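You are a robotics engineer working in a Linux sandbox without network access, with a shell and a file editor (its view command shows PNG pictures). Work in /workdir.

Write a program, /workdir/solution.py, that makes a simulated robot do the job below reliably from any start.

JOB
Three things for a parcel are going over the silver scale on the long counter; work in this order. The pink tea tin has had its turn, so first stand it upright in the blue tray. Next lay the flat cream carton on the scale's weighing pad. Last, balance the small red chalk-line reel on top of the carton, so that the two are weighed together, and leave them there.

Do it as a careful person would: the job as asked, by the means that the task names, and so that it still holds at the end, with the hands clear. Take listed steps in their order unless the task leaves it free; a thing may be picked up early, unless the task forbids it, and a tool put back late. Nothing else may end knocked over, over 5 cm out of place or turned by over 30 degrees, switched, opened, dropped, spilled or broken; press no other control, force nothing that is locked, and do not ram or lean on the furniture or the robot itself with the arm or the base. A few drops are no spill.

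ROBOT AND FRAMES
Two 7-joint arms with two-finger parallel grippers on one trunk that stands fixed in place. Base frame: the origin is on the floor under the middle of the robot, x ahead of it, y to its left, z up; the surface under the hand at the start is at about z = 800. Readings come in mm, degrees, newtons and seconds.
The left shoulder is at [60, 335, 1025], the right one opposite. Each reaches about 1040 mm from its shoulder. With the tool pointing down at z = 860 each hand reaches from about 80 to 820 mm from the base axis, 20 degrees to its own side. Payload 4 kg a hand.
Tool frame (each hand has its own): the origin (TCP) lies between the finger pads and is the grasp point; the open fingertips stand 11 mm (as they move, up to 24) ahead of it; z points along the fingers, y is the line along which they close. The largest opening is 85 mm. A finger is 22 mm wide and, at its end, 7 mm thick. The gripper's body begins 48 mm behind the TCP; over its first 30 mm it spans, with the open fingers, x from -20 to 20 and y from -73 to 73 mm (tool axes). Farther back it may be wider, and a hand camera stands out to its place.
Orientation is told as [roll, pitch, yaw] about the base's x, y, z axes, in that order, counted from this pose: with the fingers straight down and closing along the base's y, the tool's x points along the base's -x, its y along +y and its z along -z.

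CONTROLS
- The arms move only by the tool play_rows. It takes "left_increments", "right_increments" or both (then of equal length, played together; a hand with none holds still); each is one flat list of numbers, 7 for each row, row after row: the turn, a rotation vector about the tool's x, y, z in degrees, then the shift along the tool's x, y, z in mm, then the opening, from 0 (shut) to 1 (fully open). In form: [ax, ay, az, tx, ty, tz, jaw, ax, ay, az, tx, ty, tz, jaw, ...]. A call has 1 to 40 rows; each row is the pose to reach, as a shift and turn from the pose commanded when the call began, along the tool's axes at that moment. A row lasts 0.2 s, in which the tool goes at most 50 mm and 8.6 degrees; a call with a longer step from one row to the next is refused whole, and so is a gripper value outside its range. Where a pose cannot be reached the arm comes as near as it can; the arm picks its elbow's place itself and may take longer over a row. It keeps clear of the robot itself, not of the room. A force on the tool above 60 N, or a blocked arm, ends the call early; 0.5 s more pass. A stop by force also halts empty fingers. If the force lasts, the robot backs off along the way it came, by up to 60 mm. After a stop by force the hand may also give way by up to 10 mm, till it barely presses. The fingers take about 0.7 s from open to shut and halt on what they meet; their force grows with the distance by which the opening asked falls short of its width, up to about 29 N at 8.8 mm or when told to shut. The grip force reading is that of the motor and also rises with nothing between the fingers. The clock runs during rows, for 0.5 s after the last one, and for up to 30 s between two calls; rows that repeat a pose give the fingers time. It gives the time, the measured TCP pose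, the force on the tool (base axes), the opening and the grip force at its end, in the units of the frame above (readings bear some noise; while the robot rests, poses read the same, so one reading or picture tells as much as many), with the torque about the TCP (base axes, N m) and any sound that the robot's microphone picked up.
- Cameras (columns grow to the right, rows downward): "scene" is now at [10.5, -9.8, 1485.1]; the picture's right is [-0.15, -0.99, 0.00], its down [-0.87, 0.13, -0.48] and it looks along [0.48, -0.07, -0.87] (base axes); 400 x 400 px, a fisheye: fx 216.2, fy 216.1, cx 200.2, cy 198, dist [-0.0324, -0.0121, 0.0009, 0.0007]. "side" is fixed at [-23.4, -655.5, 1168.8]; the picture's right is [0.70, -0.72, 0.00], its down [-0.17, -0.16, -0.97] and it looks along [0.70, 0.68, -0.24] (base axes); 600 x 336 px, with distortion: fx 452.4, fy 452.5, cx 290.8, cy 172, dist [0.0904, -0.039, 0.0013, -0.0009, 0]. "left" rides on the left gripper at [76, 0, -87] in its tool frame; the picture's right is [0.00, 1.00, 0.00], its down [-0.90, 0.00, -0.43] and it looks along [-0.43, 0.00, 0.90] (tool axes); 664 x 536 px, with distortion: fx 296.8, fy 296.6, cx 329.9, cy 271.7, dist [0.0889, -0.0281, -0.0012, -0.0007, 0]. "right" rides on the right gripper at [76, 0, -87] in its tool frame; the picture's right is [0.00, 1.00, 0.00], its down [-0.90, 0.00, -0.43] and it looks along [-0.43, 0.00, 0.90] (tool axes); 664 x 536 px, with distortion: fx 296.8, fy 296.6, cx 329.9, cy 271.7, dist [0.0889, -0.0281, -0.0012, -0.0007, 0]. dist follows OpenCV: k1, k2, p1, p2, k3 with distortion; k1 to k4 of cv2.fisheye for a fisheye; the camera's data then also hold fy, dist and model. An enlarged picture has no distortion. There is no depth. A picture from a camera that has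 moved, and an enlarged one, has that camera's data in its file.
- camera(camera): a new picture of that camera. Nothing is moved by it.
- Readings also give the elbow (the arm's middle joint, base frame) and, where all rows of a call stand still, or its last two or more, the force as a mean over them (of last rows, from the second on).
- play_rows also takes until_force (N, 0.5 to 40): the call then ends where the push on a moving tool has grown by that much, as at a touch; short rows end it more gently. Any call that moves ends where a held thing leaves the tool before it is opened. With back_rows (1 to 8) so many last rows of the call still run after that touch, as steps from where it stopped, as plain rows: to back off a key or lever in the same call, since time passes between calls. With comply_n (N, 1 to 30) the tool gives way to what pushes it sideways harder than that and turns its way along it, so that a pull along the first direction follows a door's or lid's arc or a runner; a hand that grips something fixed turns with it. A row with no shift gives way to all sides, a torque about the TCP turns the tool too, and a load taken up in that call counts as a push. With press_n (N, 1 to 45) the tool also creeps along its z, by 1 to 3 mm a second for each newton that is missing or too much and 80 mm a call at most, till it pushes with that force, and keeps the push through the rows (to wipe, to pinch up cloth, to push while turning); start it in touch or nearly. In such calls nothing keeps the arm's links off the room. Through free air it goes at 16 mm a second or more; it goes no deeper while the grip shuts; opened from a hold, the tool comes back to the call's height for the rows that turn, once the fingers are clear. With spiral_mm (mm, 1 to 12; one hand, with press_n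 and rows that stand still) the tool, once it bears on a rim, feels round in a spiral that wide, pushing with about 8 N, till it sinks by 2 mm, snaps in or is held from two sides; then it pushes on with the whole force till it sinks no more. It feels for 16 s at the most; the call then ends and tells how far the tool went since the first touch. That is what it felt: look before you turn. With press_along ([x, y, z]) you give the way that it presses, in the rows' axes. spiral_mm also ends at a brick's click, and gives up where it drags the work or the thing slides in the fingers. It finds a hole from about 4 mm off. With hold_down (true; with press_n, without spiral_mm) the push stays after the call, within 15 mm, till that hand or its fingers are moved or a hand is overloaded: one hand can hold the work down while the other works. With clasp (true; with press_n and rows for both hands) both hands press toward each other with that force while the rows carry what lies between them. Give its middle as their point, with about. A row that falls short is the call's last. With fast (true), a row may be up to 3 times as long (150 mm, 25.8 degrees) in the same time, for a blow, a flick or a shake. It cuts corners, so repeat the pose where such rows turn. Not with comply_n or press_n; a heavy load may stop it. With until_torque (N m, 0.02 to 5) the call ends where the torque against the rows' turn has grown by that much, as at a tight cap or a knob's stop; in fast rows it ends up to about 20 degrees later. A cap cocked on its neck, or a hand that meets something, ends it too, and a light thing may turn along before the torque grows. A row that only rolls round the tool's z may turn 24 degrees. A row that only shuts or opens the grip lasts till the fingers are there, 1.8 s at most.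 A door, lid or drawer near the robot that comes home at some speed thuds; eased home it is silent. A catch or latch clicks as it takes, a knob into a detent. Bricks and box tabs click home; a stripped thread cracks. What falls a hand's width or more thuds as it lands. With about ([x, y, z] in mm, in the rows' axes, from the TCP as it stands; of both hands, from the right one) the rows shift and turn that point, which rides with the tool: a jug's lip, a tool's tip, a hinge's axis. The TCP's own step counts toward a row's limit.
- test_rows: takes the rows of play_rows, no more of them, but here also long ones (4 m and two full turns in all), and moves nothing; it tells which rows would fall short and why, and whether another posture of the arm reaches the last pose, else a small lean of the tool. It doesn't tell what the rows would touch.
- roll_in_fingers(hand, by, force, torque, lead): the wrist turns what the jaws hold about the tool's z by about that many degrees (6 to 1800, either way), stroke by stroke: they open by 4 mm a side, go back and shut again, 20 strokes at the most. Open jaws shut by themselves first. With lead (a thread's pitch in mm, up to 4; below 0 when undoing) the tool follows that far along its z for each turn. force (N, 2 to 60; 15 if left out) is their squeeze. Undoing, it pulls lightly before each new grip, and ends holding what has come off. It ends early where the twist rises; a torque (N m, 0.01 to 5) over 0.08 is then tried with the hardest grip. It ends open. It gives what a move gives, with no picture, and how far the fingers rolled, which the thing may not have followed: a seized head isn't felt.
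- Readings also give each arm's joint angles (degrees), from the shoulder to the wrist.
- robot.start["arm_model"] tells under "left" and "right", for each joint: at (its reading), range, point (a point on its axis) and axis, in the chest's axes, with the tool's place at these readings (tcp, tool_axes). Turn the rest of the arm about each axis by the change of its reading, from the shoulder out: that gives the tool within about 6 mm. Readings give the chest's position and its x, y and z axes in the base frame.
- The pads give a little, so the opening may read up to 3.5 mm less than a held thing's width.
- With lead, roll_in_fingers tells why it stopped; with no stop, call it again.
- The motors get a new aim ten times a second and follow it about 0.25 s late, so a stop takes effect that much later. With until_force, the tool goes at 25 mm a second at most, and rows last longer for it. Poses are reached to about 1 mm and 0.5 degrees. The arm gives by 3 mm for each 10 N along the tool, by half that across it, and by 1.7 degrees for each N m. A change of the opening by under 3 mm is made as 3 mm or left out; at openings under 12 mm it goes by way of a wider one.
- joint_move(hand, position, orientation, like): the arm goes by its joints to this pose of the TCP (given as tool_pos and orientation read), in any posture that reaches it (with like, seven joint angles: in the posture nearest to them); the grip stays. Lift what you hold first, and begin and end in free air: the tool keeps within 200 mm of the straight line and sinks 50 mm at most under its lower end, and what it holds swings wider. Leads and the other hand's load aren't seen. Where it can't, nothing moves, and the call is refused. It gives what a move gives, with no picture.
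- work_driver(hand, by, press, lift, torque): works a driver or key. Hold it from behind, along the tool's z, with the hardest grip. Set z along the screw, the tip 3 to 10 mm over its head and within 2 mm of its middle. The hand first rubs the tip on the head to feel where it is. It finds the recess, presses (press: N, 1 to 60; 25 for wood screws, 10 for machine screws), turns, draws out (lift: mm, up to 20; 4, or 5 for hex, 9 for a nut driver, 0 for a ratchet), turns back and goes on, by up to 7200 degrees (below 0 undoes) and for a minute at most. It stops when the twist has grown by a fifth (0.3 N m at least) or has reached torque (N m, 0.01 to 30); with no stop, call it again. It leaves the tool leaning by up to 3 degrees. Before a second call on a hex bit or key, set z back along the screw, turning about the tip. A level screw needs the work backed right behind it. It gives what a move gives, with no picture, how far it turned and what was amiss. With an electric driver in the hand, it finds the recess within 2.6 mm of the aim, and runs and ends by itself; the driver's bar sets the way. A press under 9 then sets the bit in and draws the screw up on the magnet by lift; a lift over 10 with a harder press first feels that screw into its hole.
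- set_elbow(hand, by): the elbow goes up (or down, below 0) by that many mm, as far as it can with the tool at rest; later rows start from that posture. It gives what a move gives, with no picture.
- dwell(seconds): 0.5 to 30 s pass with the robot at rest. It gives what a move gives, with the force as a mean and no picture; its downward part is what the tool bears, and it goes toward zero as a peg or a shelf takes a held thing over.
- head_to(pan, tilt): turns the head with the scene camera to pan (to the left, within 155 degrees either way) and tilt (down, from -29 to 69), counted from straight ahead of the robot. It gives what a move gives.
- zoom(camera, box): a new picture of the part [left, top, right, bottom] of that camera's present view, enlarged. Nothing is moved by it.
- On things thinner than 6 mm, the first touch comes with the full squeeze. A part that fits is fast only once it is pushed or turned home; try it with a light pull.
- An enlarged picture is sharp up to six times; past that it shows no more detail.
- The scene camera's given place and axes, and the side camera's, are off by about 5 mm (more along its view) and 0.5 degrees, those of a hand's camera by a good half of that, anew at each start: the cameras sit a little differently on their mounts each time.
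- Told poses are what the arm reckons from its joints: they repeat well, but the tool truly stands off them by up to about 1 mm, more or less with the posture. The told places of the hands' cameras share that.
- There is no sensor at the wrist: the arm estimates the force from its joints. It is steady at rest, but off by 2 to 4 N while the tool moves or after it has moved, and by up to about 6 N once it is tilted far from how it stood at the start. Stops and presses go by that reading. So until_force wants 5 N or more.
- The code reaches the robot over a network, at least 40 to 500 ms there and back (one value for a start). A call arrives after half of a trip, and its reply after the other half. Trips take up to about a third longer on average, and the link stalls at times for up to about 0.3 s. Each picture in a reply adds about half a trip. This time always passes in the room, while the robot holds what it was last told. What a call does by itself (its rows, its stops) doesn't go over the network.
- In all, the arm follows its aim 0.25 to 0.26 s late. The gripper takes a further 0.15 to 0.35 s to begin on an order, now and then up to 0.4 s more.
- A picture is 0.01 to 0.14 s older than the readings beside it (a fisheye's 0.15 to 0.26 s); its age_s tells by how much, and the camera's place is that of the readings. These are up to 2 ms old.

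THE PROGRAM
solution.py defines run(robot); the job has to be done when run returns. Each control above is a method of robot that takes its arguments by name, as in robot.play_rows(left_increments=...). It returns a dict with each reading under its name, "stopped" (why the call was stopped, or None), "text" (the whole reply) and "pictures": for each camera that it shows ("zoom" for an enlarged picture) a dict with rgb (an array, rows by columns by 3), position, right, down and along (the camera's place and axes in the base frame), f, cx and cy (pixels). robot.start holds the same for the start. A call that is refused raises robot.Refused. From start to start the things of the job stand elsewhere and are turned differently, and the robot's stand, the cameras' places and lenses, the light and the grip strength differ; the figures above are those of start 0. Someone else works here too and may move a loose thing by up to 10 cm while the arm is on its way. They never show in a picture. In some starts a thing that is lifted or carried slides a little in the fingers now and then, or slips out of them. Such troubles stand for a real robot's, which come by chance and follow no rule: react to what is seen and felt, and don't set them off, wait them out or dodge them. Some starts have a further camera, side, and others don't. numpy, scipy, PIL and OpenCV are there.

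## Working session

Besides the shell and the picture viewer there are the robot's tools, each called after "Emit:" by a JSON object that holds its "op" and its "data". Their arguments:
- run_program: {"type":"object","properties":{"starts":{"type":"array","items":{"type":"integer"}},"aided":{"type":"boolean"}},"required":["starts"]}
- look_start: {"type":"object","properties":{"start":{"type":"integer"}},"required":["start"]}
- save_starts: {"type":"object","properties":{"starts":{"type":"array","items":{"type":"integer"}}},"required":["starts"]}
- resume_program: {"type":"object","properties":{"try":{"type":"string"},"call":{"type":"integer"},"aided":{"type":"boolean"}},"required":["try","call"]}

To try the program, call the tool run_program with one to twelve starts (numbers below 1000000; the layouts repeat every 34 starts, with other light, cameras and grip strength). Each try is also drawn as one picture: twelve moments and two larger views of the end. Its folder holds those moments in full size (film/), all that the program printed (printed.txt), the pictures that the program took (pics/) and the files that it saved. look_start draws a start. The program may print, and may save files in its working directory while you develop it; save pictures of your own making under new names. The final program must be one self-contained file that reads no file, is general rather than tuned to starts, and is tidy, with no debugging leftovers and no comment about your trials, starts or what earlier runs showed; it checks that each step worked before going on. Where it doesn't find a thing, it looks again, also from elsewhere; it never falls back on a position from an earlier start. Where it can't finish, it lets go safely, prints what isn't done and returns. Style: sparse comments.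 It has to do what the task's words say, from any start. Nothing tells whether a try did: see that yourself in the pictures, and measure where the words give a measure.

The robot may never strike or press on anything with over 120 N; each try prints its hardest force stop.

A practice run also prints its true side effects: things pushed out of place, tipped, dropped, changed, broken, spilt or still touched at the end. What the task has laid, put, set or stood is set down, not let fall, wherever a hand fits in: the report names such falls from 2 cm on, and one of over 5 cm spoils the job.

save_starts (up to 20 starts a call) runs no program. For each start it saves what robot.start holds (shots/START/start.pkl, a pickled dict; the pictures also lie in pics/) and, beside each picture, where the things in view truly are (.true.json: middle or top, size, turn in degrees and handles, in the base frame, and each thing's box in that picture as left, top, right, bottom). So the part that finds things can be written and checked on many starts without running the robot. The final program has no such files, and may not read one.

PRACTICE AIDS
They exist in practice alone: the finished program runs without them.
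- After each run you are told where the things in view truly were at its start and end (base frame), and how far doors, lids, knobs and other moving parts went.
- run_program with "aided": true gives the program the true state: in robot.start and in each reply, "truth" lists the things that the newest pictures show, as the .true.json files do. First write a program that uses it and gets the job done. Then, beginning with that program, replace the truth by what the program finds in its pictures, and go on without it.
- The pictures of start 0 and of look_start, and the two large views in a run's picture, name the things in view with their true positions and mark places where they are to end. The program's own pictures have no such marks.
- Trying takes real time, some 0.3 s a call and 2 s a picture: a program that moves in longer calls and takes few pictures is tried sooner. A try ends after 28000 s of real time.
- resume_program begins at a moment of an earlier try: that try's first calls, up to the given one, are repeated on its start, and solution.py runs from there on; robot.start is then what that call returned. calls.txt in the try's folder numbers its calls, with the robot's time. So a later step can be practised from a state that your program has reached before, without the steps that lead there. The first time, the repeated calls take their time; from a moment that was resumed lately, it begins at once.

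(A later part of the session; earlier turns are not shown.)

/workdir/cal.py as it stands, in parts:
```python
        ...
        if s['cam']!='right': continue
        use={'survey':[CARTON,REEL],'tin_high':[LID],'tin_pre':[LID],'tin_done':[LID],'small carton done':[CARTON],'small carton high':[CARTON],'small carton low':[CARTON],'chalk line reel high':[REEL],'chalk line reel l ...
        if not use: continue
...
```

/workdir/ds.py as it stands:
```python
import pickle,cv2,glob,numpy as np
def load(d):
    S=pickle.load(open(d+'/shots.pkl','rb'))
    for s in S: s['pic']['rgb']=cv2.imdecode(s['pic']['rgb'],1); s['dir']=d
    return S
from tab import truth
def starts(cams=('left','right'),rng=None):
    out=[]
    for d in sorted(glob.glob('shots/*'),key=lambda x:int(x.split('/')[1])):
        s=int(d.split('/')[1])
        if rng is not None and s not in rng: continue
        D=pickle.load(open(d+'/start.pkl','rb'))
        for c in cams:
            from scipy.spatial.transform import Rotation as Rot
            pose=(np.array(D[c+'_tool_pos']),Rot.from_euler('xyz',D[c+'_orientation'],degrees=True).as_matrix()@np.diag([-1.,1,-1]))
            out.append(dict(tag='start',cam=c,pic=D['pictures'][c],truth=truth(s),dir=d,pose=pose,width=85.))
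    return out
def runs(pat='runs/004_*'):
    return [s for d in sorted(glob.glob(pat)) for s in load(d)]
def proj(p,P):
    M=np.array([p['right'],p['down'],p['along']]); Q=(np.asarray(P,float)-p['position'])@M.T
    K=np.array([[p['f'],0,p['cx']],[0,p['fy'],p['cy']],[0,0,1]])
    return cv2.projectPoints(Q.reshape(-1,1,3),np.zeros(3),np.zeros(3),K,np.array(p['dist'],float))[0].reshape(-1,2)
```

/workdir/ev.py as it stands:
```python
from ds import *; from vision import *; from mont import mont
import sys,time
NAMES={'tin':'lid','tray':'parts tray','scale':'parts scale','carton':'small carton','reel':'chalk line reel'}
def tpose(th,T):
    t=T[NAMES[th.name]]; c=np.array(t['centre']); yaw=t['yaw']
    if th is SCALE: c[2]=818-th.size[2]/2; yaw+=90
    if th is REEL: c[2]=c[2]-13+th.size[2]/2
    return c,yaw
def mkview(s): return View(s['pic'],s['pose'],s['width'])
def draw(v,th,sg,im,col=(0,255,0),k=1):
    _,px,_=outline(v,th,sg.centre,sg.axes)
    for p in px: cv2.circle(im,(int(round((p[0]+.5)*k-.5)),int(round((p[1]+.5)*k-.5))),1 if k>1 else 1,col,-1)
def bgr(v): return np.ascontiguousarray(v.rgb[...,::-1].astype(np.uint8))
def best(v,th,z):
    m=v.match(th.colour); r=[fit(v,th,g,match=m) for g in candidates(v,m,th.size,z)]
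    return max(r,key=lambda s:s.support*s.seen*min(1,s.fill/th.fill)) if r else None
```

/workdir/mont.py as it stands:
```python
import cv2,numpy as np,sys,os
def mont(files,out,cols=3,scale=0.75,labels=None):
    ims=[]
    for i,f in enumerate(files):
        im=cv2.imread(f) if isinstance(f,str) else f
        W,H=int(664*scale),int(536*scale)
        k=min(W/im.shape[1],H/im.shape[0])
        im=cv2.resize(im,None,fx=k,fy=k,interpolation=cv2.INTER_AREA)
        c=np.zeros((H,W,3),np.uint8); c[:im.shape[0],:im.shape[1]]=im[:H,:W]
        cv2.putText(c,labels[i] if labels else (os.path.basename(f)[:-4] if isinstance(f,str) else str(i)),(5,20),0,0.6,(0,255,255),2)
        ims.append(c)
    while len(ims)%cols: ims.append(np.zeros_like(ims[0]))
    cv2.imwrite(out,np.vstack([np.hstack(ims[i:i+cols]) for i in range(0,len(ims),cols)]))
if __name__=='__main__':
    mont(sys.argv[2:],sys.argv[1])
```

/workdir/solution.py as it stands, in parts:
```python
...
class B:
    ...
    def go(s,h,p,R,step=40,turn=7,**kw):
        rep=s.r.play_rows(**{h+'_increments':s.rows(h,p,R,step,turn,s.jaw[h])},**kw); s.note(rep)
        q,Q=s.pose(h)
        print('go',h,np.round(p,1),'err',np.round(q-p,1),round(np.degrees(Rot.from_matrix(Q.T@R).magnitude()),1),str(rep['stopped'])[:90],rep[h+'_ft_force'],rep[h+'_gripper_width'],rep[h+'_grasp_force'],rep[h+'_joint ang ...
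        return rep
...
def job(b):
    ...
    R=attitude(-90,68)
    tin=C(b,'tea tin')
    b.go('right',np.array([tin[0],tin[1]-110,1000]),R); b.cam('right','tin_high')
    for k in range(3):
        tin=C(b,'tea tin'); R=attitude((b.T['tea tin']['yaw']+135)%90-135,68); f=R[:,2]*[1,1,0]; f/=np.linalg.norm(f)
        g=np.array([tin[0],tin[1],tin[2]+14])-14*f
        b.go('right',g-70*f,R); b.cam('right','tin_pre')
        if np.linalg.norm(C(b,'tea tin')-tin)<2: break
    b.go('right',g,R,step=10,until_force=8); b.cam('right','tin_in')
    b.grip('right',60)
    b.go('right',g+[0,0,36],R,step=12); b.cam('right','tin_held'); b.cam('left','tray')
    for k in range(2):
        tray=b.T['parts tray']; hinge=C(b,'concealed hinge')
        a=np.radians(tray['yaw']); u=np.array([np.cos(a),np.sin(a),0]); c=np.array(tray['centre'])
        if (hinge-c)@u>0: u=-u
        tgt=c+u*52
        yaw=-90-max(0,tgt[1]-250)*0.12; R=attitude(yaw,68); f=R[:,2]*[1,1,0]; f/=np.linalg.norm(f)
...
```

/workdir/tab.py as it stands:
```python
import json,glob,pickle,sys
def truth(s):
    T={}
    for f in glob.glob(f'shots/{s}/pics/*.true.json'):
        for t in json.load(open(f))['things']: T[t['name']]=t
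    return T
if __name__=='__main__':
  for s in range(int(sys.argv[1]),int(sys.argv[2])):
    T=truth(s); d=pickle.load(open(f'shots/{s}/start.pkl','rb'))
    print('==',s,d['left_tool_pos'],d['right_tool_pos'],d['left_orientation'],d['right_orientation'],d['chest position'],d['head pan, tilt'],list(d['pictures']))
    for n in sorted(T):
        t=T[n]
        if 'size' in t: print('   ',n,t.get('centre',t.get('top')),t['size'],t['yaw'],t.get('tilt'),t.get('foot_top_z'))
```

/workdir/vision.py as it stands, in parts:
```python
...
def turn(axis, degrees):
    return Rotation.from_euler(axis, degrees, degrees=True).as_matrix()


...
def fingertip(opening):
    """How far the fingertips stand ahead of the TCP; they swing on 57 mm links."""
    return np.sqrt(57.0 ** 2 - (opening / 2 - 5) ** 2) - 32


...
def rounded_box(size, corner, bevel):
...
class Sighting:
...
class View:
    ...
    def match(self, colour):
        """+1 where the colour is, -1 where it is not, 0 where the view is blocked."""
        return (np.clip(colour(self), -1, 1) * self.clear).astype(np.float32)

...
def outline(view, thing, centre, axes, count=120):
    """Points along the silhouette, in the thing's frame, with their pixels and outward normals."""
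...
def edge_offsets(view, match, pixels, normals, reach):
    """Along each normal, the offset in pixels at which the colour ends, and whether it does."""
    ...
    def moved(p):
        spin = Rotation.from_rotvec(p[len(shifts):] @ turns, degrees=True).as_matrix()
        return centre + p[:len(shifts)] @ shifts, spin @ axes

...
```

View /workdir/pics/a.png

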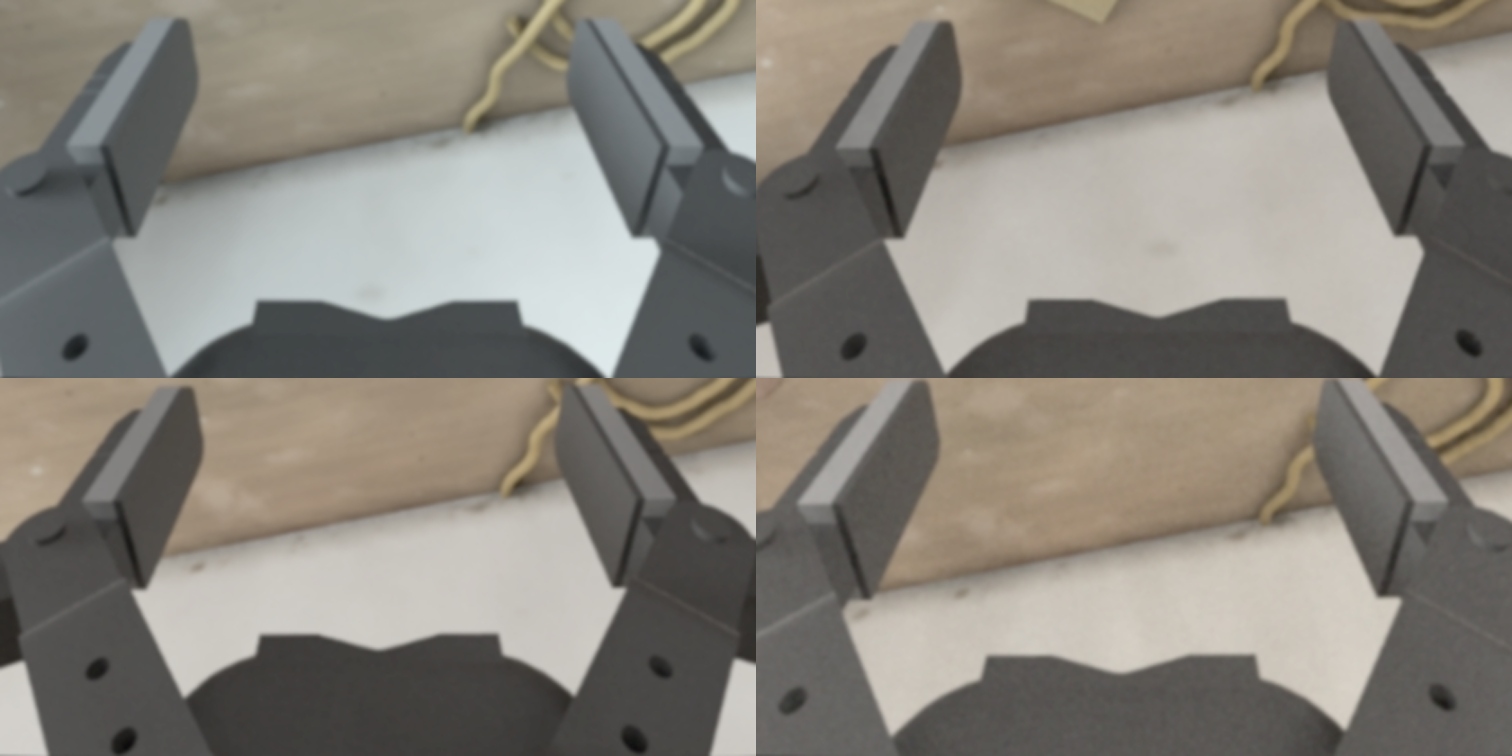

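```bash
cd /workdir; cat > cal2.py <<'E'
from ev import *
import pickle
cal=pickle.load(open('cal.pkl','rb'))
def gripper(v): return np.maximum(np.minimum((-0.09-v.yellow)/0.07,(0.1-v.light)/0.3),(-0.75-v.light)/0.3)
def padpts(hw,tip,back,cor,gap,side):
    P=rounded_box((2*hw,tip-back,7),cor,0.3)[:,[0,2,1]]+(0,gap+3.5,(tip+back)/2)
    P[P[:,2]<(tip+back)/2,2]=back
    return P*(1,side,1)
def shapes(q):
    return {'tin':rounded_box((q[0],q[0],q[1]),q[2],q[3])+(0,0,q[4]),'carton':rounded_box((120+q[5],60+q[5],18),1.5,1.5),'reel':rounded_box((55+q[6],40+q[6],24+q[7]),q[8],q[9])+(0,0,q[7]/2),
       'pad1':padpts(q[10],q[11],q[12],q[13],42.5,1),'pad-1':padpts(q[10],q[11],q[12],q[13],42.5,-1)}
q0=np.array([83,19,14,2,0, 0, 0,0,9,5, 11,11,-26.5,3.]); D=sorted(cal); X=np.concatenate([q0]+[cal[d] for d in D])
data={d:[(s,mkview(s)) for s in load(d) if s['cam']=='right'] for d in D}
def cam(v,p):
    R=v.tool[1]; return v.eye+R@p[:3], v.axes@Rotation.from_rotvec(R@p[3:6],degrees=True).as_matrix().T
import copy
for it in range(3):
    obs=[]; SH=shapes(X[:14])
    for i,d in enumerate(D):
        for s,v0 in data[d]:
            use={'survey':[CARTON,REEL,'pad1','pad-1'],'tin_high':[LID],'tin_pre':[LID],'tin_done':[LID],'small carton done':[CARTON],'small carton high':[CARTON,'pad1','pad-1'],'small carton low':[CARTON],'chalk line reel high':[REEL],'chalk line reel low':[REEL],'chalk line reel done':[REEL]}.get(s['tag'],[])
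            v=copy.copy(v0); v.eye,v.axes=cam(v0,X[14+6*i:20+6*i])
            for th in use:
                if isinstance(th,str):
                    name=th; th=copy.copy(LID); th.name=name; th.colour=gripper; c,A=v.tool; w=copy.copy(v); w.clear=v.framed>0
                else: c,yaw=tpose(th,s['truth']); A=turn('z',yaw); th=copy.copy(th); w=v
                th.points=SH[th.name]; m=w.match(th.colour)
                pad='pad' in th.name
                if not pad and (fit(w,th,Sighting(c,A),match=m).support<0.7 or (d.endswith('15') and s['tag'] in('tin_done','small carton done','chalk line reel high','chalk line reel low'))or(d.endswith('13') and 'reel low' in s['tag'])or(d.endswith('24') and 'carton low' in s['tag'])): continue
                pts,px,n=outline(w,th,c,A); off,found,seen=edge_offsets(w,m,px,n,10 if it==0 else 5)
                if found.sum()>15: obs.append((i,v0,th.name,c,A,(px+off[:,None]*n)[found]))
    def res(X):
        SH=shapes(X[:14]); r=[]
        for i,v,name,c,A,px in obs:
            eye,ax=cam(v,X[14+6*i:20+6*i]); q=(SH[name]@A.T+c-eye)@ax.T@v.lens.T; q=q[:,:2]/q[:,2:]
            h=q[cv2.convexHull(q.astype(np.float32),returnPoints=False).ravel()]; e=np.roll(h,-1,0)-h; L=np.linalg.norm(e,axis=1); k=L>1e-3; h=h[k]; n=e[k][:,::-1]*(1,-1)/L[k,None]
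            n*=np.sign(((h-q.mean(0))*n).sum(1))[:,None]
            r.append((px@n.T-(h*n).sum(1)).max(1))
        return np.concatenate(r)
    import scipy.sparse as sp
    J=sp.lil_matrix((sum(len(o[5]) for o in obs),len(X))); k=0
    for o in obs: J[k:k+len(o[5]),:14]=1; J[k:k+len(o[5]),14+6*o[0]:20+6*o[0]]=1; k+=len(o[5])
    r=least_squares(res,X,loss='cauchy',f_scale=1.0,jac_sparsity=J,diff_step=None,x_scale='jac',max_nfev=25); X=r.x
    print(X[:14].round(2),np.median(np.abs(r.fun)))
for i,d in enumerate(D): print(d[9:],X[14+6*i:20+6*i].round(2)); cal[d]=X[14+6*i:20+6*i]
pickle.dump(cal,open('cal2.pkl','wb'))
E
time python3 cal2.py
```

```text
[ 78.57  19.59  15.74   3.61   0.11   0.73   0.47   1.58   9.39   7.12
  11.33  10.44 -26.17   5.73] 0.6424383230639137
[ 76.71  20.08  14.5    2.61  -0.2    0.98   0.66   3.16   9.6    8.6
  11.4   10.   -26.65   6.19] 0.5728456793244447
[ 76.39  19.83  14.03   2.05  -0.25   1.05   0.68   3.75   9.63   9.11
  11.57   9.84 -26.68   6.66] 0.5407987093205548
start11 [-1.69 -1.18  1.2   0.18  0.2  -0.29]
start13 [ 0.09 -3.24 -0.64 -0.34 -0.1  -0.05]
start15 [ 1.21  0.48 -6.02 -0.11 -0.12  0.44]
start18 [-4.82  1.96 -0.79 -0.21 -0.12  0.06]
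start19 [ 2.47 -1.78 -2.5  -0.06  0.17 -0.22]
start2 [-2.31 -0.67 -1.69 -0.25  0.11 -0.1 ]
start22 [-4.58 -0.64  1.4  -0.29  0.17 -0.21]
start24 [ 2.16  0.08 -5.61 -0.03 -0.22 -0.23]
start4 [-0.84 -0.87 -1.1  -0.15  0.05 -0.19]
start5 [-2.73 -0.08  1.89 -0.11 -0.16  0.22]
start6 [ 0.08 -2.42  0.55 -0.23  0.03 -0.22]
start9 [-0.73 -3.27  3.52 -0.26  0.04  0.29]
real	0m56.039s
user	1m1.150s
sys	0m4.488s
```

```bash
cd /workdir; python3 - <<'E'
import pickle
for s in range(0,40):
    d=pickle.load(open(f'shots/{s}/start.pkl','rb'))
    if s in (0,1,2,3,5,7,9,10,12,15,18,20,28,33): print(s,[round(x) for x in d['left_tool_pos']],[round(x) for x in d['left_joint angles']],[round(x) for x in d['right_tool_pos']],[round(x) for x in d['right_joint angles']])
E
for s in 2 4 6 13 18 19; do echo == $s; grep -v '^cam\|^grip' runs/004_start$s/printed.txt | sed -n '1p;4p;5p;7p;9p' | sed -E 's/ err.*\] [0-9. ]+\[/ [/' | cut -c1-120; done
```

```text
0 [418, 191, 1155] [-1, 12, -28, 75, 5, 95, 154] [433, -156, 1113] [-2, 17, -37, 78, 10, 89, 145]
1 [415, 198, 1140] [-8, 12, -36, 79, 7, 92, 153] [424, -177, 1088] [-18, 19, -56, 85, 16, 85, 141]
2 [361, 105, 1145] [32, 9, -6, 79, 1, 92, 142] [402, -223, 1095] [-38, 19, -76, 89, 18, 86, 142]
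3 [401, 225, 1159] [4, 6, -14, 79, 2, 94, 161] [348, -142, 1167] [33, 4, 0, 80, 0, 96, 147]
5 [473, 268, 1064] [-28, 23, -54, 84, 18, 82, 154] [369, -75, 1154] [39, 12, 0, 73, 0, 95, 140]
7 [453, 302, 1105] [131, -40, 78, 85, 40, 101, 134] [446, -113, 1074] [12, 20, -26, 79, 9, 83, 143]
9 [461, 287, 1065] [-36, 23, -62, 87, 20, 82, 154] [433, -155, 1104] [0, 16, -35, 79, 9, 87, 146]
10 [493, 319, 1070] [-42, 38, -82, 80, 38, 93, 144] [438, -139, 1084] [-1, 20, -41, 80, 13, 84, 141]
12 [437, 143, 1060] [2, 19, -34, 85, 10, 80, 144] [488, -239, 1073] [-22, 26, -54, 79, 21, 85, 149]
15 [383, 385, 1155] [6, 2, 16, 85, 0, 94, -169] [376, -22, 1105] [45, 17, 1, 75, 0, 88, 136]
18 [432, 329, 1088] [122, -39, 77, 91, 38, 97, 137] [371, -61, 1138] [41, 13, 0, 74, 0, 92, 139]
20 [375, 267, 1135] [119, -28, 72, 91, 26, 98, 135] [454, -75, 1084] [20, 23, -20, 72, 8, 86, 140]
28 [387, 251, 1112] [125, -29, 76, 93, 28, 94, 132] [455, -70, 1090] [24, 23, -15, 70, 6, 87, 142]
33 [394, 236, 1136] [4, 5, -13, 85, 1, 90, 163] [432, -154, 1102] [1, 16, -34, 80, 9, 87, 146]
== 2
go left [ 450  300 1200] [9.4, 11.7, 7.2, 64.9, -1.4, 103.6, 162.1] 2.0
go right [ 459. -134.  888.] [-49.8, 70.2, -60.2, 112.7, -21.9, 33.5, 119.9] 10.0
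go right [459. -64. 888.] [-41.4, 71.1, -63.1, 114.5, -24.6, 22.9, 117.6] 14.0
go right [486.1 274.5 924. ] [4.4, 74.2, -68.6, 91.1, -31.9, -4.1, 104.2] 22.1
go right [486.1 274.5 866. ] [4.0, 82.6, -71.1, 90.9, -34.0, -7.3, 114.0] 27.2
== 4
go left [ 450  300 1200] [-15.5, 13.7, -28.2, 64.0, 6.4, 103.8, 154.6] 2.5
go right [448. -16. 888.] [-34.8, 71.7, -62.5, 116.4, -41.4, 16.9, 132.5] 11.0
go right [448.  54. 888.] [-25.9, 74.9, -67.4, 114.6, -43.5, 6.4, 130.4] 15.2
go right [499.7 242.  924. ] [2.0, 70.0, -61.3, 89.4, -51.8, 9.1, 122.2] 23.1
go right [499.7 242.  866. ] [1.0, 78.3, -64.4, 89.4, -47.9, 5.0, 126.4] 29.0
== 6
go left [ 450  300 1200] [-10.4, 12.8, -20.1, 64.5, 4.2, 103.5, 156.8] 1.6
go right [548. -23. 888.] [-26.8, 66.6, -50.6, 97.2, -42.1, 35.4, 126.9] 8.1
go right [548.  47. 888.] [-18.9, 68.0, -52.3, 95.0, -45.4, 29.5, 126.4] 11.6
go right [424.5 262.5 924. ] [1.7, 83.1, -82.5, 101.6, -48.9, -20.0, 129.2] 17.6
go right [424.5 262.5 866. ] [1.7, 91.1, -82.5, 101.5, -41.8, -21.8, 130.4] 21.9
== 13
go left [ 450  300 1200] [134.8, -31.7, 85.0, 66.4, 34.2, 112.5, 128.7] 1.2
go right [448.   5. 888.] [-10.4, 51.8, -24.7, 116.7, -84.1, 49.2, 163.5] 7.4
go right [448.  75. 888.] [-2.2, 52.8, -27.9, 114.1, -93.8, 43.6, 165.1] 10.9
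go right [351.2 277.8 924. ] [45.5, 44.4, -6.8, 112.2, -136.9, 46.6, 166.8] 16.4
go right [351.2 277.8 866. ] [57.2, 51.1, 9.7, 112.5, -139.1, 59.2, 162.0] 20.5
== 18
go left [ 450  300 1200] [134.5, -31.1, 85.6, 66.6, 33.7, 112.1, 129.4] 1.2
go right [548. 105. 888.] [12.5, 54.9, -7.0, 93.1, -88.5, 57.9, 145.0] 8.0
go right [548. 175. 888.] [19.3, 56.6, -8.0, 87.7, -91.7, 53.0, 141.3] 11.6
go right [577.4 395.8 924. ] [42.6, 61.8, -9.7, 65.0, -116.6, 20.4, 135.9] 17.4
go right [577.4 395.8 866. ] [44.7, 66.3, -5.2, 65.0, -127.0, 25.5, 143.8] 22.3
== 19
go left [ 450  300 1200] [-8.2, 12.5, -16.9, 64.5, 3.5, 103.4, 157.3] 1.8
go right [498. -95. 888.] [-32.2, 59.0, -39.4, 107.1, -53.2, 45.3, 142.7] 8.7
go right [498. -25. 888.] [-25.5, 60.5, -43.8, 107.3, -59.0, 36.6, 143.4] 12.4
go right [430.6 213.3 924. ] [4.3, 59.0, -49.7, 104.7, -108.0, 20.1, 171.3] 19.1
go right [430.6 213.3 866. ] [15.4, 57.0, -29.2, 105.0, -110.9, 37.4, 169.6] 23.2
```

```bash
cd /workdir; python3 - <<'E'
from mont import mont
mont(['shots/18/pics/000_scene.png','shots/6/pics/000_scene.png','runs/004_start13/film/04_'+[f for f in __import__('os').listdir('runs/004_start13/film') if f.startswith('04_')][0][3:]],'pics/a.png',3,0.8)
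from ds import *
T={}
for s in runs():
    for n,t in s['truth'].items():
        if 'size' in t and 'centre' in t and n not in T: T[n]=(s['dir'][9:],t['centre'],t['size'],t['foot_top_z'])
for n in T: print(n,T[n])
E
```

```text
tea tin ('start11', [498.0, 46.0, 874.0], [74.0, 74.0, 113.0], [818.0, 931.0])
parts tray ('start11', [447.0, 282.0, 820.0], [260.0, 160.0, 40.0], [800.0, 840.0])
small carton ('start11', [572.0, -128.0, 809.0], [120.0, 60.0, 18.0], [800.0, 818.0])
chalk line reel ('start11', [417.0, -180.0, 813.0], [55.0, 40.0, 26.0], [800.0, 826.0])
lid ('start11', [498.0, 46.0, 925.0], [82.0, 82.0, 18.0], [916.0, 934.0])
parts scale ('start11', [480.0, 46.0, 809.0], [170.0, 220.0, 18.0], [800.0, 818.0])
concealed hinge ('start11', [504.0, 350.0, 810.0], [56.0, 60.0, 13.0], [804.0, 817.0])
disc sander ('start11', [423.0, -464.0, 856.0], [291.0, 122.0, 112.0], [796.0, 916.0])
yellow bowl ('start11', [710.0, -150.0, 1516.0], [92.0, 90.0, 40.0], [1496.0, 1536.0])
rubbing stone ('start11', [722.0, 301.0, 810.0], [130.0, 35.0, 20.0], [800.0, 820.0])
wad of brown packing ('start11', [570.0, 700.0, 870.0], [130.0, 200.0, 140.0], [800.0, 940.0])
```

View /workdir/pics/a.png

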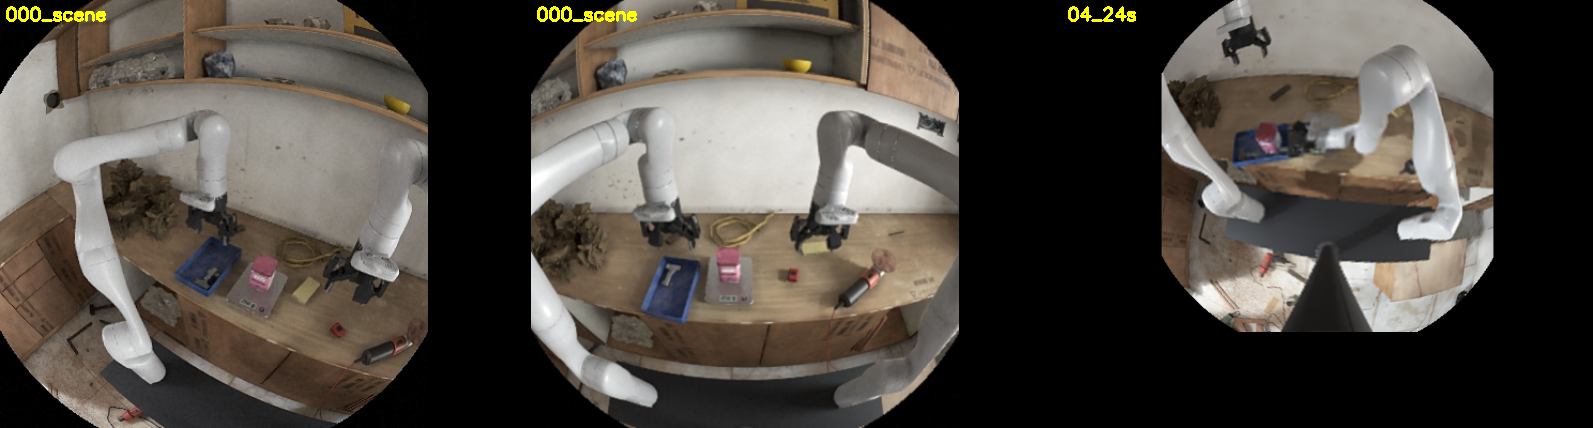

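```bash
cd /workdir; mkdir -p src; cat > src/main.py <<'E'
"""Tea tin into the tray, carton onto the scale's pad, chalk-line reel onto the carton.

The right arm does the work. The left one only lends its camera. Things are found
by their colour and measured by fitting their known shape to their outline.
Lengths are in mm, angles in degrees.
"""
from dataclasses import dataclass, replace
from itertools import product

import cv2
import numpy as np
from scipy.optimize import least_squares
from scipy.spatial.transform import Rotation

COUNTER = 800.0
TRAY_FLOOR = COUNTER + 4
TRAY_RIM = COUNTER + 40
PAD = COUNTER + 18
CARTON_TOP = PAD + 18
TRAVEL = COUNTER + 165      # a hand pointing down clears everything from here up

PAD_FROM_MIDDLE = 18.0      # the pad's middle lies this far from the scale's, away from the display
TIN_WIDTH = 74.0
LID_ABOVE_FOOT = 107.0
TIN_GRIP_HEIGHT = 72.0      # the lid is loose, so the tin is taken from the side, just below it
TIN_GRIP_SHORT = 12.0       # short of the tin's axis, to keep the knuckles off it
TIN_LEAN = 72.0
TIN_STANDOFF = 70.0

FULL_OPENING = 85.0
UP = np.array([0.0, 0.0, 1.0])
TOOL_DOWN = np.diag([-1.0, 1.0, -1.0])
ELBOW_UP = [10, 12, -18, 78, 4, 92, 120]

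# Hand poses (x, y, z, yaw, lean) to search from, low or near enough to stay clear of wall shelves.
VIEWPOINTS = {
    "right": [(410, -130, 1140, -20, 0), (500, -200, 1070, -20, -18), (430, 40, 1070, -90, 15),
              (420, -300, 1070, -110, 20), (580, -120, 1020, -170, 15), (450, 100, 1040, -90, -5)],
    "left": [(410, 320, 1140, 10, 0), (430, 440, 1100, 25, -10), (400, 220, 1140, 10, 10)],
}
PARKED = (380, 500, 1130, 25, 0)


class Setback(Exception):
    """A try at a step went wrong; the step may be begun again."""


class Unfinished(Exception):
    """The job cannot go on."""


# ---------------------------------------------------------------- geometry

def turn(axis, degrees):
    return Rotation.from_euler(axis, degrees, degrees=True).as_matrix()


def wrap(degrees, period=360.0):
    return (degrees + period / 2) % period - period / 2


def attitude(yaw, lean):
    """Tool axes, turned by yaw, with the fingers raised by lean toward the camera's side."""
    return turn("z", yaw) @ turn("y", lean) @ TOOL_DOWN


def ahead(yaw):
    """The level direction in which leaning fingers point."""
    return -turn("z", yaw)[:, 0]


def at_height(point, z):
    return np.array([point[0], point[1], z])


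def apart(a, b):
    return np.linalg.norm((a - b)[:2])


def fingertip(opening):
    """How far the fingertips stand ahead of the TCP; they swing on 57 mm links."""
    return np.sqrt(57.0 ** 2 - (opening / 2 - 5) ** 2) - 32


def corners(x, y, z):
    return np.array(list(product(x, y, z)), float)


def rounded_box(size, corner, bevel):
    half = np.array(size) / 2
    points = []
    for rise, around in product(np.radians([0, 30, 60, 90]), np.radians([0, 22.5, 45, 67.5, 90])):
        radius = corner - bevel * (1 - np.cos(rise))
        points.append([half[0] - corner + radius * np.cos(around),
                       half[1] - corner + radius * np.sin(around),
                       half[2] - bevel * (1 - np.sin(rise))])
    return (corners((-1, 1), (-1, 1), (-1, 1))[:, None] * np.array(points)).reshape(-1, 3)


def grid(centre, axes, half, step):
    """Points in the plane of the first two axes; rows run along the first."""
    u, v = np.meshgrid(*(np.arange(-(h // step), h // step + 1) * step for h in half), indexing="ij")
    return centre + u[..., None] * axes[:, 0] + v[..., None] * axes[:, 1]


# ---------------------------------------------------------------- things

def pink(view):
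    return np.minimum(view.red - 0.07, -0.13 - view.yellow) / 0.06


def red(view):
    return np.minimum((view.red - 0.24) / 0.15, (view.yellow + 0.22) / 0.05)


def blue(view):
    return np.minimum((-0.27 - view.yellow) / 0.1, (-0.04 - view.red) / 0.06)


def cream(view):
    return np.minimum((view.yellow - view.red - 0.075) / 0.06, (0.1 * view.yellow - 0.035 - view.red) / 0.025)


def cream_or_red(view):
    return np.maximum(cream(view), red(view))


def silver(view):
    return np.minimum((-0.055 - view.yellow) / 0.04, -np.maximum(blue(view), red(view)))


def display_green(view):
    return np.minimum(-0.15 - view.red, view.yellow + 0.22) / 0.03


def not_wood(view):
    return np.maximum(np.abs(view.yellow - 0.02) - 0.11, np.abs(view.red - 0.03) - 0.085) / 0.03


def charcoal(view):
    grey = np.minimum((-0.09 - view.yellow) / 0.07, (0.1 - view.light) / 0.3)
    return np.maximum(grey, (-0.75 - view.light) / 0.3)


@dataclass
class Thing:
    """Convex parts about the thing's middle, and a colour that is positive on it."""
    name: str
    size: tuple
    parts: list
    colour: object
    levels: tuple = (COUNTER,)      # heights that its underside may rest at
    fill: float = 0.5               # least share of its silhouette that shows the colour

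    def tipped(self, order):
        return replace(self, size=tuple(self.size[i] for i in order), parts=[p[:, order] for p in self.parts])


def block(name, size, corner, bevel, colour, levels, fill):
    return Thing(name, size, [rounded_box(size, corner, bevel)], colour, levels, fill)


def finger_pads(opening):
    pad = rounded_box((22.8, 36.6, 7), 6, 0.3)[:, [0, 2, 1]] + (0, opening / 2 + 3.5, -8.4)
    pad[pad[:, 2] < -8.4, 2] = -26.7
    return Thing("fingers", (23, opening + 14, 37), [pad, pad * (1, -1, 1)], charcoal)


LID = block("tea tin", (76.4, 76.4, 20), 14, 2, pink,
            tuple(z + LID_ABOVE_FOOT - 10 for z in (PAD, COUNTER)), 0.7)
TRAY = block("tray", (260, 160, 40), 5, 1, blue, (COUNTER,), 0.4)
SCALE = block("scale", (220, 170, 8), 18, 1, silver, (PAD - 8,), 0.45)
CARTON = block("carton", (120, 60, 18), 1.5, 1.5, cream, (COUNTER, PAD), 0.6)
LOADED_CARTON = replace(CARTON, colour=cream_or_red, levels=(PAD,))
REEL = block("reel", (55, 40, 26), 9.5, 8, red, (COUNTER, PAD, CARTON_TOP), 0.5)
REEL_ANY_WAY_UP = [REEL, REEL.tipped([0, 2, 1]), REEL.tipped([1, 2, 0])]


@dataclass
class Sighting:
    thing: Thing
    centre: np.ndarray
    axes: np.ndarray
    support: float = 0.0    # share of the visible outline that lies on the colour's edge
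    visible: float = 0.0
    fill: float = 0.0

    @property
    def yaw(self):
        return np.degrees(np.arctan2(self.axes[1, 0], self.axes[0, 0]))

    @property
    def tilt(self):
        return np.degrees(np.arccos(np.clip(self.axes[2, 2], -1, 1)))

    @property
    def points(self):
        return np.vstack(self.thing.parts) @ self.axes.T + self.centre

    @property
    def underside(self):
        return self.centre[2] - self.thing.size[2] / 2

    @property
    def quality(self):
        return self.support * min(1.0, self.visible / 0.6) * min(1.0, self.fill / self.thing.fill) ** 3

    def local(self, point):
        return (point - self.centre) @ self.axes

    def moved_from(self, other):
        return apart(self.centre, other.centre) > 5 or abs(wrap(self.yaw - other.yaw, 90)) > 6

    def carried(self, before, after):
        """Where it is once the tool that holds it has gone from one pose to the other."""
        spin = after[1] @ before[1].T
        return replace(self, centre=after[0] + spin @ (self.centre - before[0]), axes=spin @ self.axes)


# ---------------------------------------------------------------- vision

LEVEL = (np.eye(3)[:2], [UP])
UPRIGHT = (np.eye(3), [UP])
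FREE = (np.eye(3), np.eye(3))


class View:
    """An undistorted hand-camera picture, its colours counted from the counter's."""

    def __init__(self, picture, tool, opening, camera_error):
        self.tool = tool
        self.eye = np.array(picture["position"], float) + tool[1] @ camera_error
        self.axes = np.array([picture["right"], picture["down"], picture["along"]], float)
        self.lens = np.array([[picture["f"], 0, picture["cx"]], [0, picture["fy"], picture["cy"]], [0, 0, 1]])
        dist = np.array(picture["dist"], float)
        rgb = cv2.GaussianBlur(cv2.undistort(picture["rgb"].astype(np.float32), self.lens, dist), (0, 0), 1.0)
        framed = cv2.undistort(np.ones(rgb.shape[:2], np.float32), self.lens, dist) > 0.99
        self.framed = cv2.erode(framed.astype(np.uint8), np.ones((5, 5), np.uint8), borderValue=0) > 0
        self.clear = self.framed & ~self.covered_by_gripper(opening)

        logs = np.log(rgb + 8)
        redness, yellowness = logs[..., 0] - logs[..., 1], logs[..., 1] - logs[..., 2]
        wood = self.clear & (rgb[..., 1] > 50) & (redness > 0) & (redness < 0.3)
        wood &= (yellowness > 0.14) & (yellowness < np.minimum(0.4, redness + 0.25))
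        if wood.sum() < 500:
            wood = self.clear
        self.red = redness - np.median(redness[wood])
        self.yellow = yellowness - np.median(yellowness[wood])
        self.light = logs[..., 1] - np.median(logs[..., 1][wood])

    def covered_by_gripper(self, opening):
        gap, tip = opening / 2, fingertip(opening)
        pad = corners((-13, 13), (gap - 2, gap + 10), (tip - 42, tip + 2))
        links = np.vstack([corners((-20, 20), (gap - 2, gap + 28), (tip - 58, tip - 38)),
                           corners((-20, 20), (8, 75), (-75, -70))])
        palm = corners((-22, 22), (-45, 45), (-75, -52))
        position, axes = self.tool
        parts = [palm, pad, links, pad * (1, -1, 1), links * (1, -1, 1)]
        return np.any([self.silhouette(part @ axes.T + position) for part in parts], axis=0)

    def silhouette(self, points):
        mask = np.zeros(self.framed.shape, np.uint8)
        cv2.fillConvexPoly(mask, cv2.convexHull(np.round(self.project(points)).astype(np.int32)), 1)
        return mask > 0

    def depth(self, points):
        return (points - self.eye) @ self.axes[2]

    def project(self, points):
        rays = (points - self.eye) @ self.axes.T @ self.lens.T
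        return rays[..., :2] / np.maximum(rays[..., 2:], 1.0)

    def match(self, colour):
        """+1 where the colour is, -1 where it is not, 0 where the view is blocked."""
        return np.clip(colour(self), -1, 1) * self.clear

    def sample(self, image, pixels):
        pixels = np.clip(pixels, -10, 5000).astype(np.float32)
        return cv2.remap(image.astype(np.float32), pixels[..., 0], pixels[..., 1], cv2.INTER_LINEAR)

    def share(self, image, points):
        """The share of these points at which the image is positive."""
        return (self.sample(image, self.project(points)) > 0).mean()


def candidates(view, thing, match, count=3):
    """Level poses at which a patch of the colour has about the thing's size."""
    size = np.array(thing.size[:2])
    step, margin = max(2.5, size.min() / 16), max(10.0, 0.15 * size.min())
    height = np.mean(thing.levels) + thing.size[2] / 2
    places = grid(np.array([570.0, 0.0, height]), np.eye(3), (400, 760), step)
    plan = view.sample(match, view.project(places))
    offsets = grid(np.zeros(3), np.eye(3), [np.hypot(*size) / 2 + margin] * 2, step)
    yaws = np.arange(0, 90 if size[0] == size[1] else 180, 7.5)
    scores = []
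    for yaw in yaws:
        beyond = (np.abs(offsets @ turn("z", yaw))[..., :2] - size / 2).max(-1)
        inside, ring = beyond < 0, (beyond > 0) & (beyond < margin)
        kernel = (inside / inside.sum() - 0.7 * ring / ring.sum()).astype(np.float32)
        scores.append(cv2.filter2D(plan, -1, kernel, borderType=cv2.BORDER_CONSTANT))
    best, which = np.max(scores, 0), np.argmax(scores, 0)
    for _ in range(count):
        cell = np.unravel_index(best.argmax(), best.shape)
        if best[cell] < 0.4:
            return
        yield Sighting(thing, places[cell], turn("z", yaws[which[cell]]))
        best[np.linalg.norm(places - places[cell], axis=-1) < 0.7 * size.min()] = -1


def outline(view, part, centre, axes, count=120):
    """Points along a part's silhouette, in its own frame, with their pixels and outward normals."""
    pixels = view.project(part @ axes.T + centre)
    start = cv2.convexHull(pixels.astype(np.float32), returnPoints=False).ravel()
    end = np.roll(start, -1)
    edges = pixels[end] - pixels[start]
    lengths = np.linalg.norm(edges, axis=1) + 1e-9
    ends = np.cumsum(lengths)
    marks = (np.arange(count) + 0.5) / count * ends[-1]
    edge = np.searchsorted(ends, marks)
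    back = ((ends[edge] - marks) / lengths[edge])[:, None]
    points = part[start[edge]] * back + part[end[edge]] * (1 - back)
    at = view.project(points @ axes.T + centre)
    normals = edges[edge][:, ::-1] * (1, -1) / lengths[edge, None]
    normals *= np.sign(((at - at.mean(0)) * normals).sum(1))[:, None]
    return points, at, normals


def edges_near(view, match, pose, reach):
    """The outline's points and normals, the pixels where the colour ends nearby, and which of those count."""
    lines = [outline(view, part, pose.centre, pose.axes) for part in pose.thing.parts]
    points, pixels, normals = (np.vstack(column) for column in zip(*lines))
    steps = np.arange(-int(reach) - 4, int(reach) + 4.5, 0.5)
    across = pixels[:, None] + steps[:, None] * normals[:, None]
    kernel = np.array([[1, 2, 3, 4, 5, 6, 6, 0, -6, -6, -5, -4, -3, -2, -1]], np.float32) / 54
    drop = cv2.filter2D(view.sample(match, across), -1, kernel, borderType=cv2.BORDER_REPLICATE)
    clear = cv2.erode(view.sample(view.clear, across), np.ones((1, 13), np.uint8)) > 0.99
    drop *= clear & (np.abs(steps) <= reach)
    best = (drop * (1 - 0.4 * (steps / reach) ** 2)).argmax(1)
    found = drop[np.arange(len(best)), best] > 0.35
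    return points, normals, pixels + steps[best, None] * normals, found, clear[:, len(steps) // 2]


def fit(view, guess, freedom=LEVEL, reaches=(16, 10, 6, 4, 3)):
    """Shifts and turns a guess along the given axes till its outline lies on its colour's edge."""
    match = view.match(guess.thing.colour)
    shifts, turns = (np.array(axes, float).reshape(-1, 3) for axes in freedom)
    pose = Sighting(guess.thing, guess.centre, guess.axes)
    zoom = view.lens[0, 0] / max(view.depth(pose.centre), 40.0)

    def changed(p):
        spin = Rotation.from_rotvec(p[len(shifts):] @ turns, degrees=True).as_matrix()
        return Sighting(pose.thing, pose.centre + p[:len(shifts)] @ shifts, spin @ pose.axes)

    def misses(trial, points, normals, pixels):
        return ((view.project(points @ trial.axes.T + trial.centre) - pixels) * normals).sum(1)

    for reach in reaches:
        if view.depth(pose.points).min() < 15:
            return pose
        *edges, found, _ = edges_near(view, match, pose, max(3.0, reach * zoom))
        if found.sum() < 20:
            return pose
        solved = least_squares(lambda p: np.concatenate([misses(changed(p), *edges)[found], 0.05 * p]),
                               np.zeros(len(shifts) + len(turns)), loss="cauchy",
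                               f_scale=max(0.7, reach * zoom / 4), max_nfev=15)
        pose = changed(solved.x)
    *edges, found, visible = edges_near(view, match, pose, 3 + 3 * zoom)
    agreed = found & visible & (np.abs(misses(pose, *edges)) <= 1.2 + 1.2 * zoom)
    inside = match[view.silhouette(pose.points) & view.clear]
    return replace(pose, support=agreed.sum() / max(visible.sum(), 1), visible=visible.mean(),
                   fill=(inside > 0).sum() / max(inside.size, 1))


def best_of(sightings, least):
    return max((s for s in sightings if s.quality >= least), key=lambda s: s.quality, default=None)


def resting(view, guess):
    """Fits of the guess at each height that the thing may rest at, along the same line of sight."""
    for level in guess.thing.levels:
        share = (level + guess.thing.size[2] / 2 - view.eye[2]) / (guess.centre[2] - view.eye[2])
        centre = view.eye + share * (guess.centre - view.eye)
        yield fit(view, Sighting(guess.thing, centre, turn("z", guess.yaw)))


def detect(view, kinds, least=0.5):
    """The best sighting of any of these shapes of one thing, or None."""
    match = view.match(kinds[0].colour)
    guesses = [guess for thing in kinds for guess in candidates(view, thing, match)]
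    return best_of((s for guess in guesses for s in resting(view, guess)), least)


def measure(view, kinds):
    """From close by: the thing at rest on a level top, or else leaning on something."""
    level = detect(view, kinds, least=0.2)
    if level is None:
        return None
    free = fit(view, level, FREE)
    lowest = free.points[:, 2].min()
    plausible = free.tilt < 40 and COUNTER - 6 < lowest < CARTON_TOP + 6
    if plausible and (free.quality > level.quality + 0.06 or free.tilt > 7 and free.quality >= level.quality):
        return best_of([free], 0.65)
    return best_of([level], 0.65)


def in_hand(view, guesses):
    """A held thing can slide in the fingers and pivot about the line along which they close."""
    freedom = (np.eye(3), [view.tool[1][:, 1]])
    return best_of((fit(view, guess, freedom, (12, 12, 8, 5, 3, 2)) for guess in guesses), 0.45)


def pad_of(view, scale):
    """The weighing pad's middle."""
    green = view.match(display_green)
    top = at_height(scale.centre, PAD)
    ends = [scale.axes[:, 0], -scale.axes[:, 0]]
    shares = [view.share(green, grid(top + 84 * end, scale.axes, (18, 50), 2)) for end in ends]
    if max(shares) < 0.08:
        return None
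    return top - PAD_FROM_MIDDLE * ends[int(np.argmax(shares))]


def free_spot(view, tray, yaw):
    """The place on the tray's floor where the tin, turned by yaw, has the most room, and that room."""
    step = 2.0
    floor = grid(at_height(tray.centre, TRAY_FLOOR + 6), tray.axes, np.array(TRAY.size[:2]) / 2 - 5, step)
    taken = (view.sample(view.match(blue), view.project(floor)) <= 0).astype(np.uint8)
    taken = cv2.morphologyEx(taken, cv2.MORPH_OPEN, np.ones((4, 4), np.uint8))
    taken[[0, -1]] = taken[:, [0, -1]] = 1
    room = cv2.distanceTransform(1 - taken, cv2.DIST_L2, 5) * step
    offsets = grid(np.zeros(3), tray.axes, (TIN_WIDTH, TIN_WIDTH), step) @ turn("z", yaw)
    footprint = (np.abs(offsets).max(-1) <= TIN_WIDTH / 2) & (np.linalg.norm(offsets, axis=-1) <= 0.65 * TIN_WIDTH)
    room = cv2.erode(room, footprint.astype(np.uint8))
    off_middle = np.linalg.norm((floor - tray.centre)[..., :2], axis=-1)
    cell = np.unravel_index((room - 0.1 * off_middle).argmax(), room.shape)
    return at_height(floor[cell], TRAY_FLOOR), room[cell]


# ---------------------------------------------------------------- arms

class Arm:
    """One arm. Its tool always closes along a level line, so yaw and lean tell its attitude."""

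    def __init__(self, robot, side, readings):
        self.robot, self.side, self.readings = robot, side, readings
        model = robot.start["arm_model"][side]
        shoulder, elbow, wrist = np.array(model["point"])[[1, 3, 5]]
        self.shoulder = shoulder + robot.start["chest position"]
        self.span = np.linalg.norm(elbow - shoulder) + np.linalg.norm(wrist - elbow)
        self.hand_length = np.linalg.norm(model["tcp"] - wrist)
        self.opening = FULL_OPENING
        self.camera_error = np.zeros(3)
        self.aimed_yaw = 0.0
        self.held_width = None

    @property
    def position(self):
        return np.array(self.readings[self.side + "_tool_pos"], float)

    @property
    def tool(self):
        return self.position, turn("xyz", self.readings[self.side + "_orientation"]) @ TOOL_DOWN

    @property
    def yaw(self):
        closing = self.tool[1][:, 1]
        return self.aimed_yaw + wrap(np.degrees(np.arctan2(-closing[0], closing[1])) - self.aimed_yaw)

    @property
    def lean(self):
        fingers = self.tool[1][:, 2]
        return np.degrees(np.arctan2(fingers @ ahead(self.yaw), -fingers[2]))

    @property
    def width(self):
        return self.readings[self.side + "_gripper_width"]

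    @property
    def holding(self):
        return self.held_width is not None and self.opening + 1.5 < self.width < self.held_width + 4

    def slack(self, position, yaw, lean):
        """How much farther the arm could stretch at this pose."""
        wrist = position - self.hand_length * attitude(yaw, lean)[:, 2]
        return self.span - np.linalg.norm(wrist - self.shoulder)

    def can_turn_to(self, position, yaw):
        """Whether the last joint stays well inside its range."""
        x, y = (position - self.shoulder)[:2]
        return -290 <= yaw - np.degrees(np.arctan2(y, x)) <= -22

    def play(self, rows, **options):
        reply = self.robot.play_rows(**{self.side + "_increments": [float(v) for v in np.ravel(rows)]}, **options)
        self.readings.update(reply)
        return reply["stopped"]

    def move(self, position, yaw=None, lean=None, step=30.0, touch=None):
        """A straight move. With touch (N) it ends early at a contact, and then returns True."""
        start = np.array([*self.position, self.yaw, self.lean])
        goal = np.array([*position, start[3] if yaw is None else yaw, start[4] if lean is None else lean])
        count = max(np.linalg.norm((goal - start)[:3]) / step, np.abs(goal - start)[3:].sum() / 5, 1)
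        legs = int(np.ceil(count / 32))
        shares = np.linspace(0, 1, int(np.ceil(count / legs)) + 1)[1:]
        if touch is None:
            shares = shares ** 2 * (3 - 2 * shares)
        for leg in range(legs):
            origin, axes = self.tool
            path = start + np.outer((leg + shares) / legs, goal - start)
            rows = [[*Rotation.from_matrix(axes.T @ attitude(*pose[3:])).as_rotvec(degrees=True),
                     *(pose[:3] - origin) @ axes, self.opening / FULL_OPENING] for pose in path]
            self.aimed_yaw = path[len(path) // 2, 3]
            stopped = self.play(rows, **({} if touch is None else {"until_force": touch}))
            if self.held_width is not None and not self.holding:
                raise Setback("it slipped out of the fingers")
            if stopped and touch is not None:
                return True
            if stopped:
                raise Setback(stopped)
            if np.linalg.norm(self.position - path[-1, :3]) > 8 or abs(self.yaw - path[-1, 3]) > 5:
                raise Setback("the arm fell short of its aim")
        return False

    def move_near(self, position, yaw, lean=0.0):
        """A free move to this pose, drawn in toward the shoulder as far as the reach demands."""
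        position = np.array(position, float)
        while self.slack(position, yaw, lean) < 25 and apart(position, self.shoulder) > 300:
            position[:2] += 0.02 * (self.shoulder - position)[:2]
        self.move(position, yaw, lean)

    def rise(self, height=TRAVEL):
        if self.position[2] < height - 10:
            self.move(self.position + min(50.0, height - self.position[2]) * UP, step=15)
        if self.position[2] < height - 10:
            self.move_near(at_height(self.position, height), self.yaw, self.lean)

    def lower_to_touch(self, depth):
        """Goes down till something bears. A stop counts only if it comes again at the same height."""
        end = self.position - depth * UP
        height = None
        while self.move(end, step=2.0, touch=5):
            if height is not None and height - self.position[2] < 2.5:
                return True
            height = self.position[2]
        return False

    def set_jaws(self, opening):
        self.opening = min(opening, FULL_OPENING)
        self.play([[0, 0, 0, 0, 0, 0, self.opening / FULL_OPENING]] * 2)

    def grip(self, width, squeeze):
        self.set_jaws(width - squeeze)
        self.held_width = width
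        if not self.holding:
            raise Setback("the fingers did not close on it")

    def release(self):
        self.held_width = None
        self.set_jaws(self.width + 16)

    def take_posture(self, pose):
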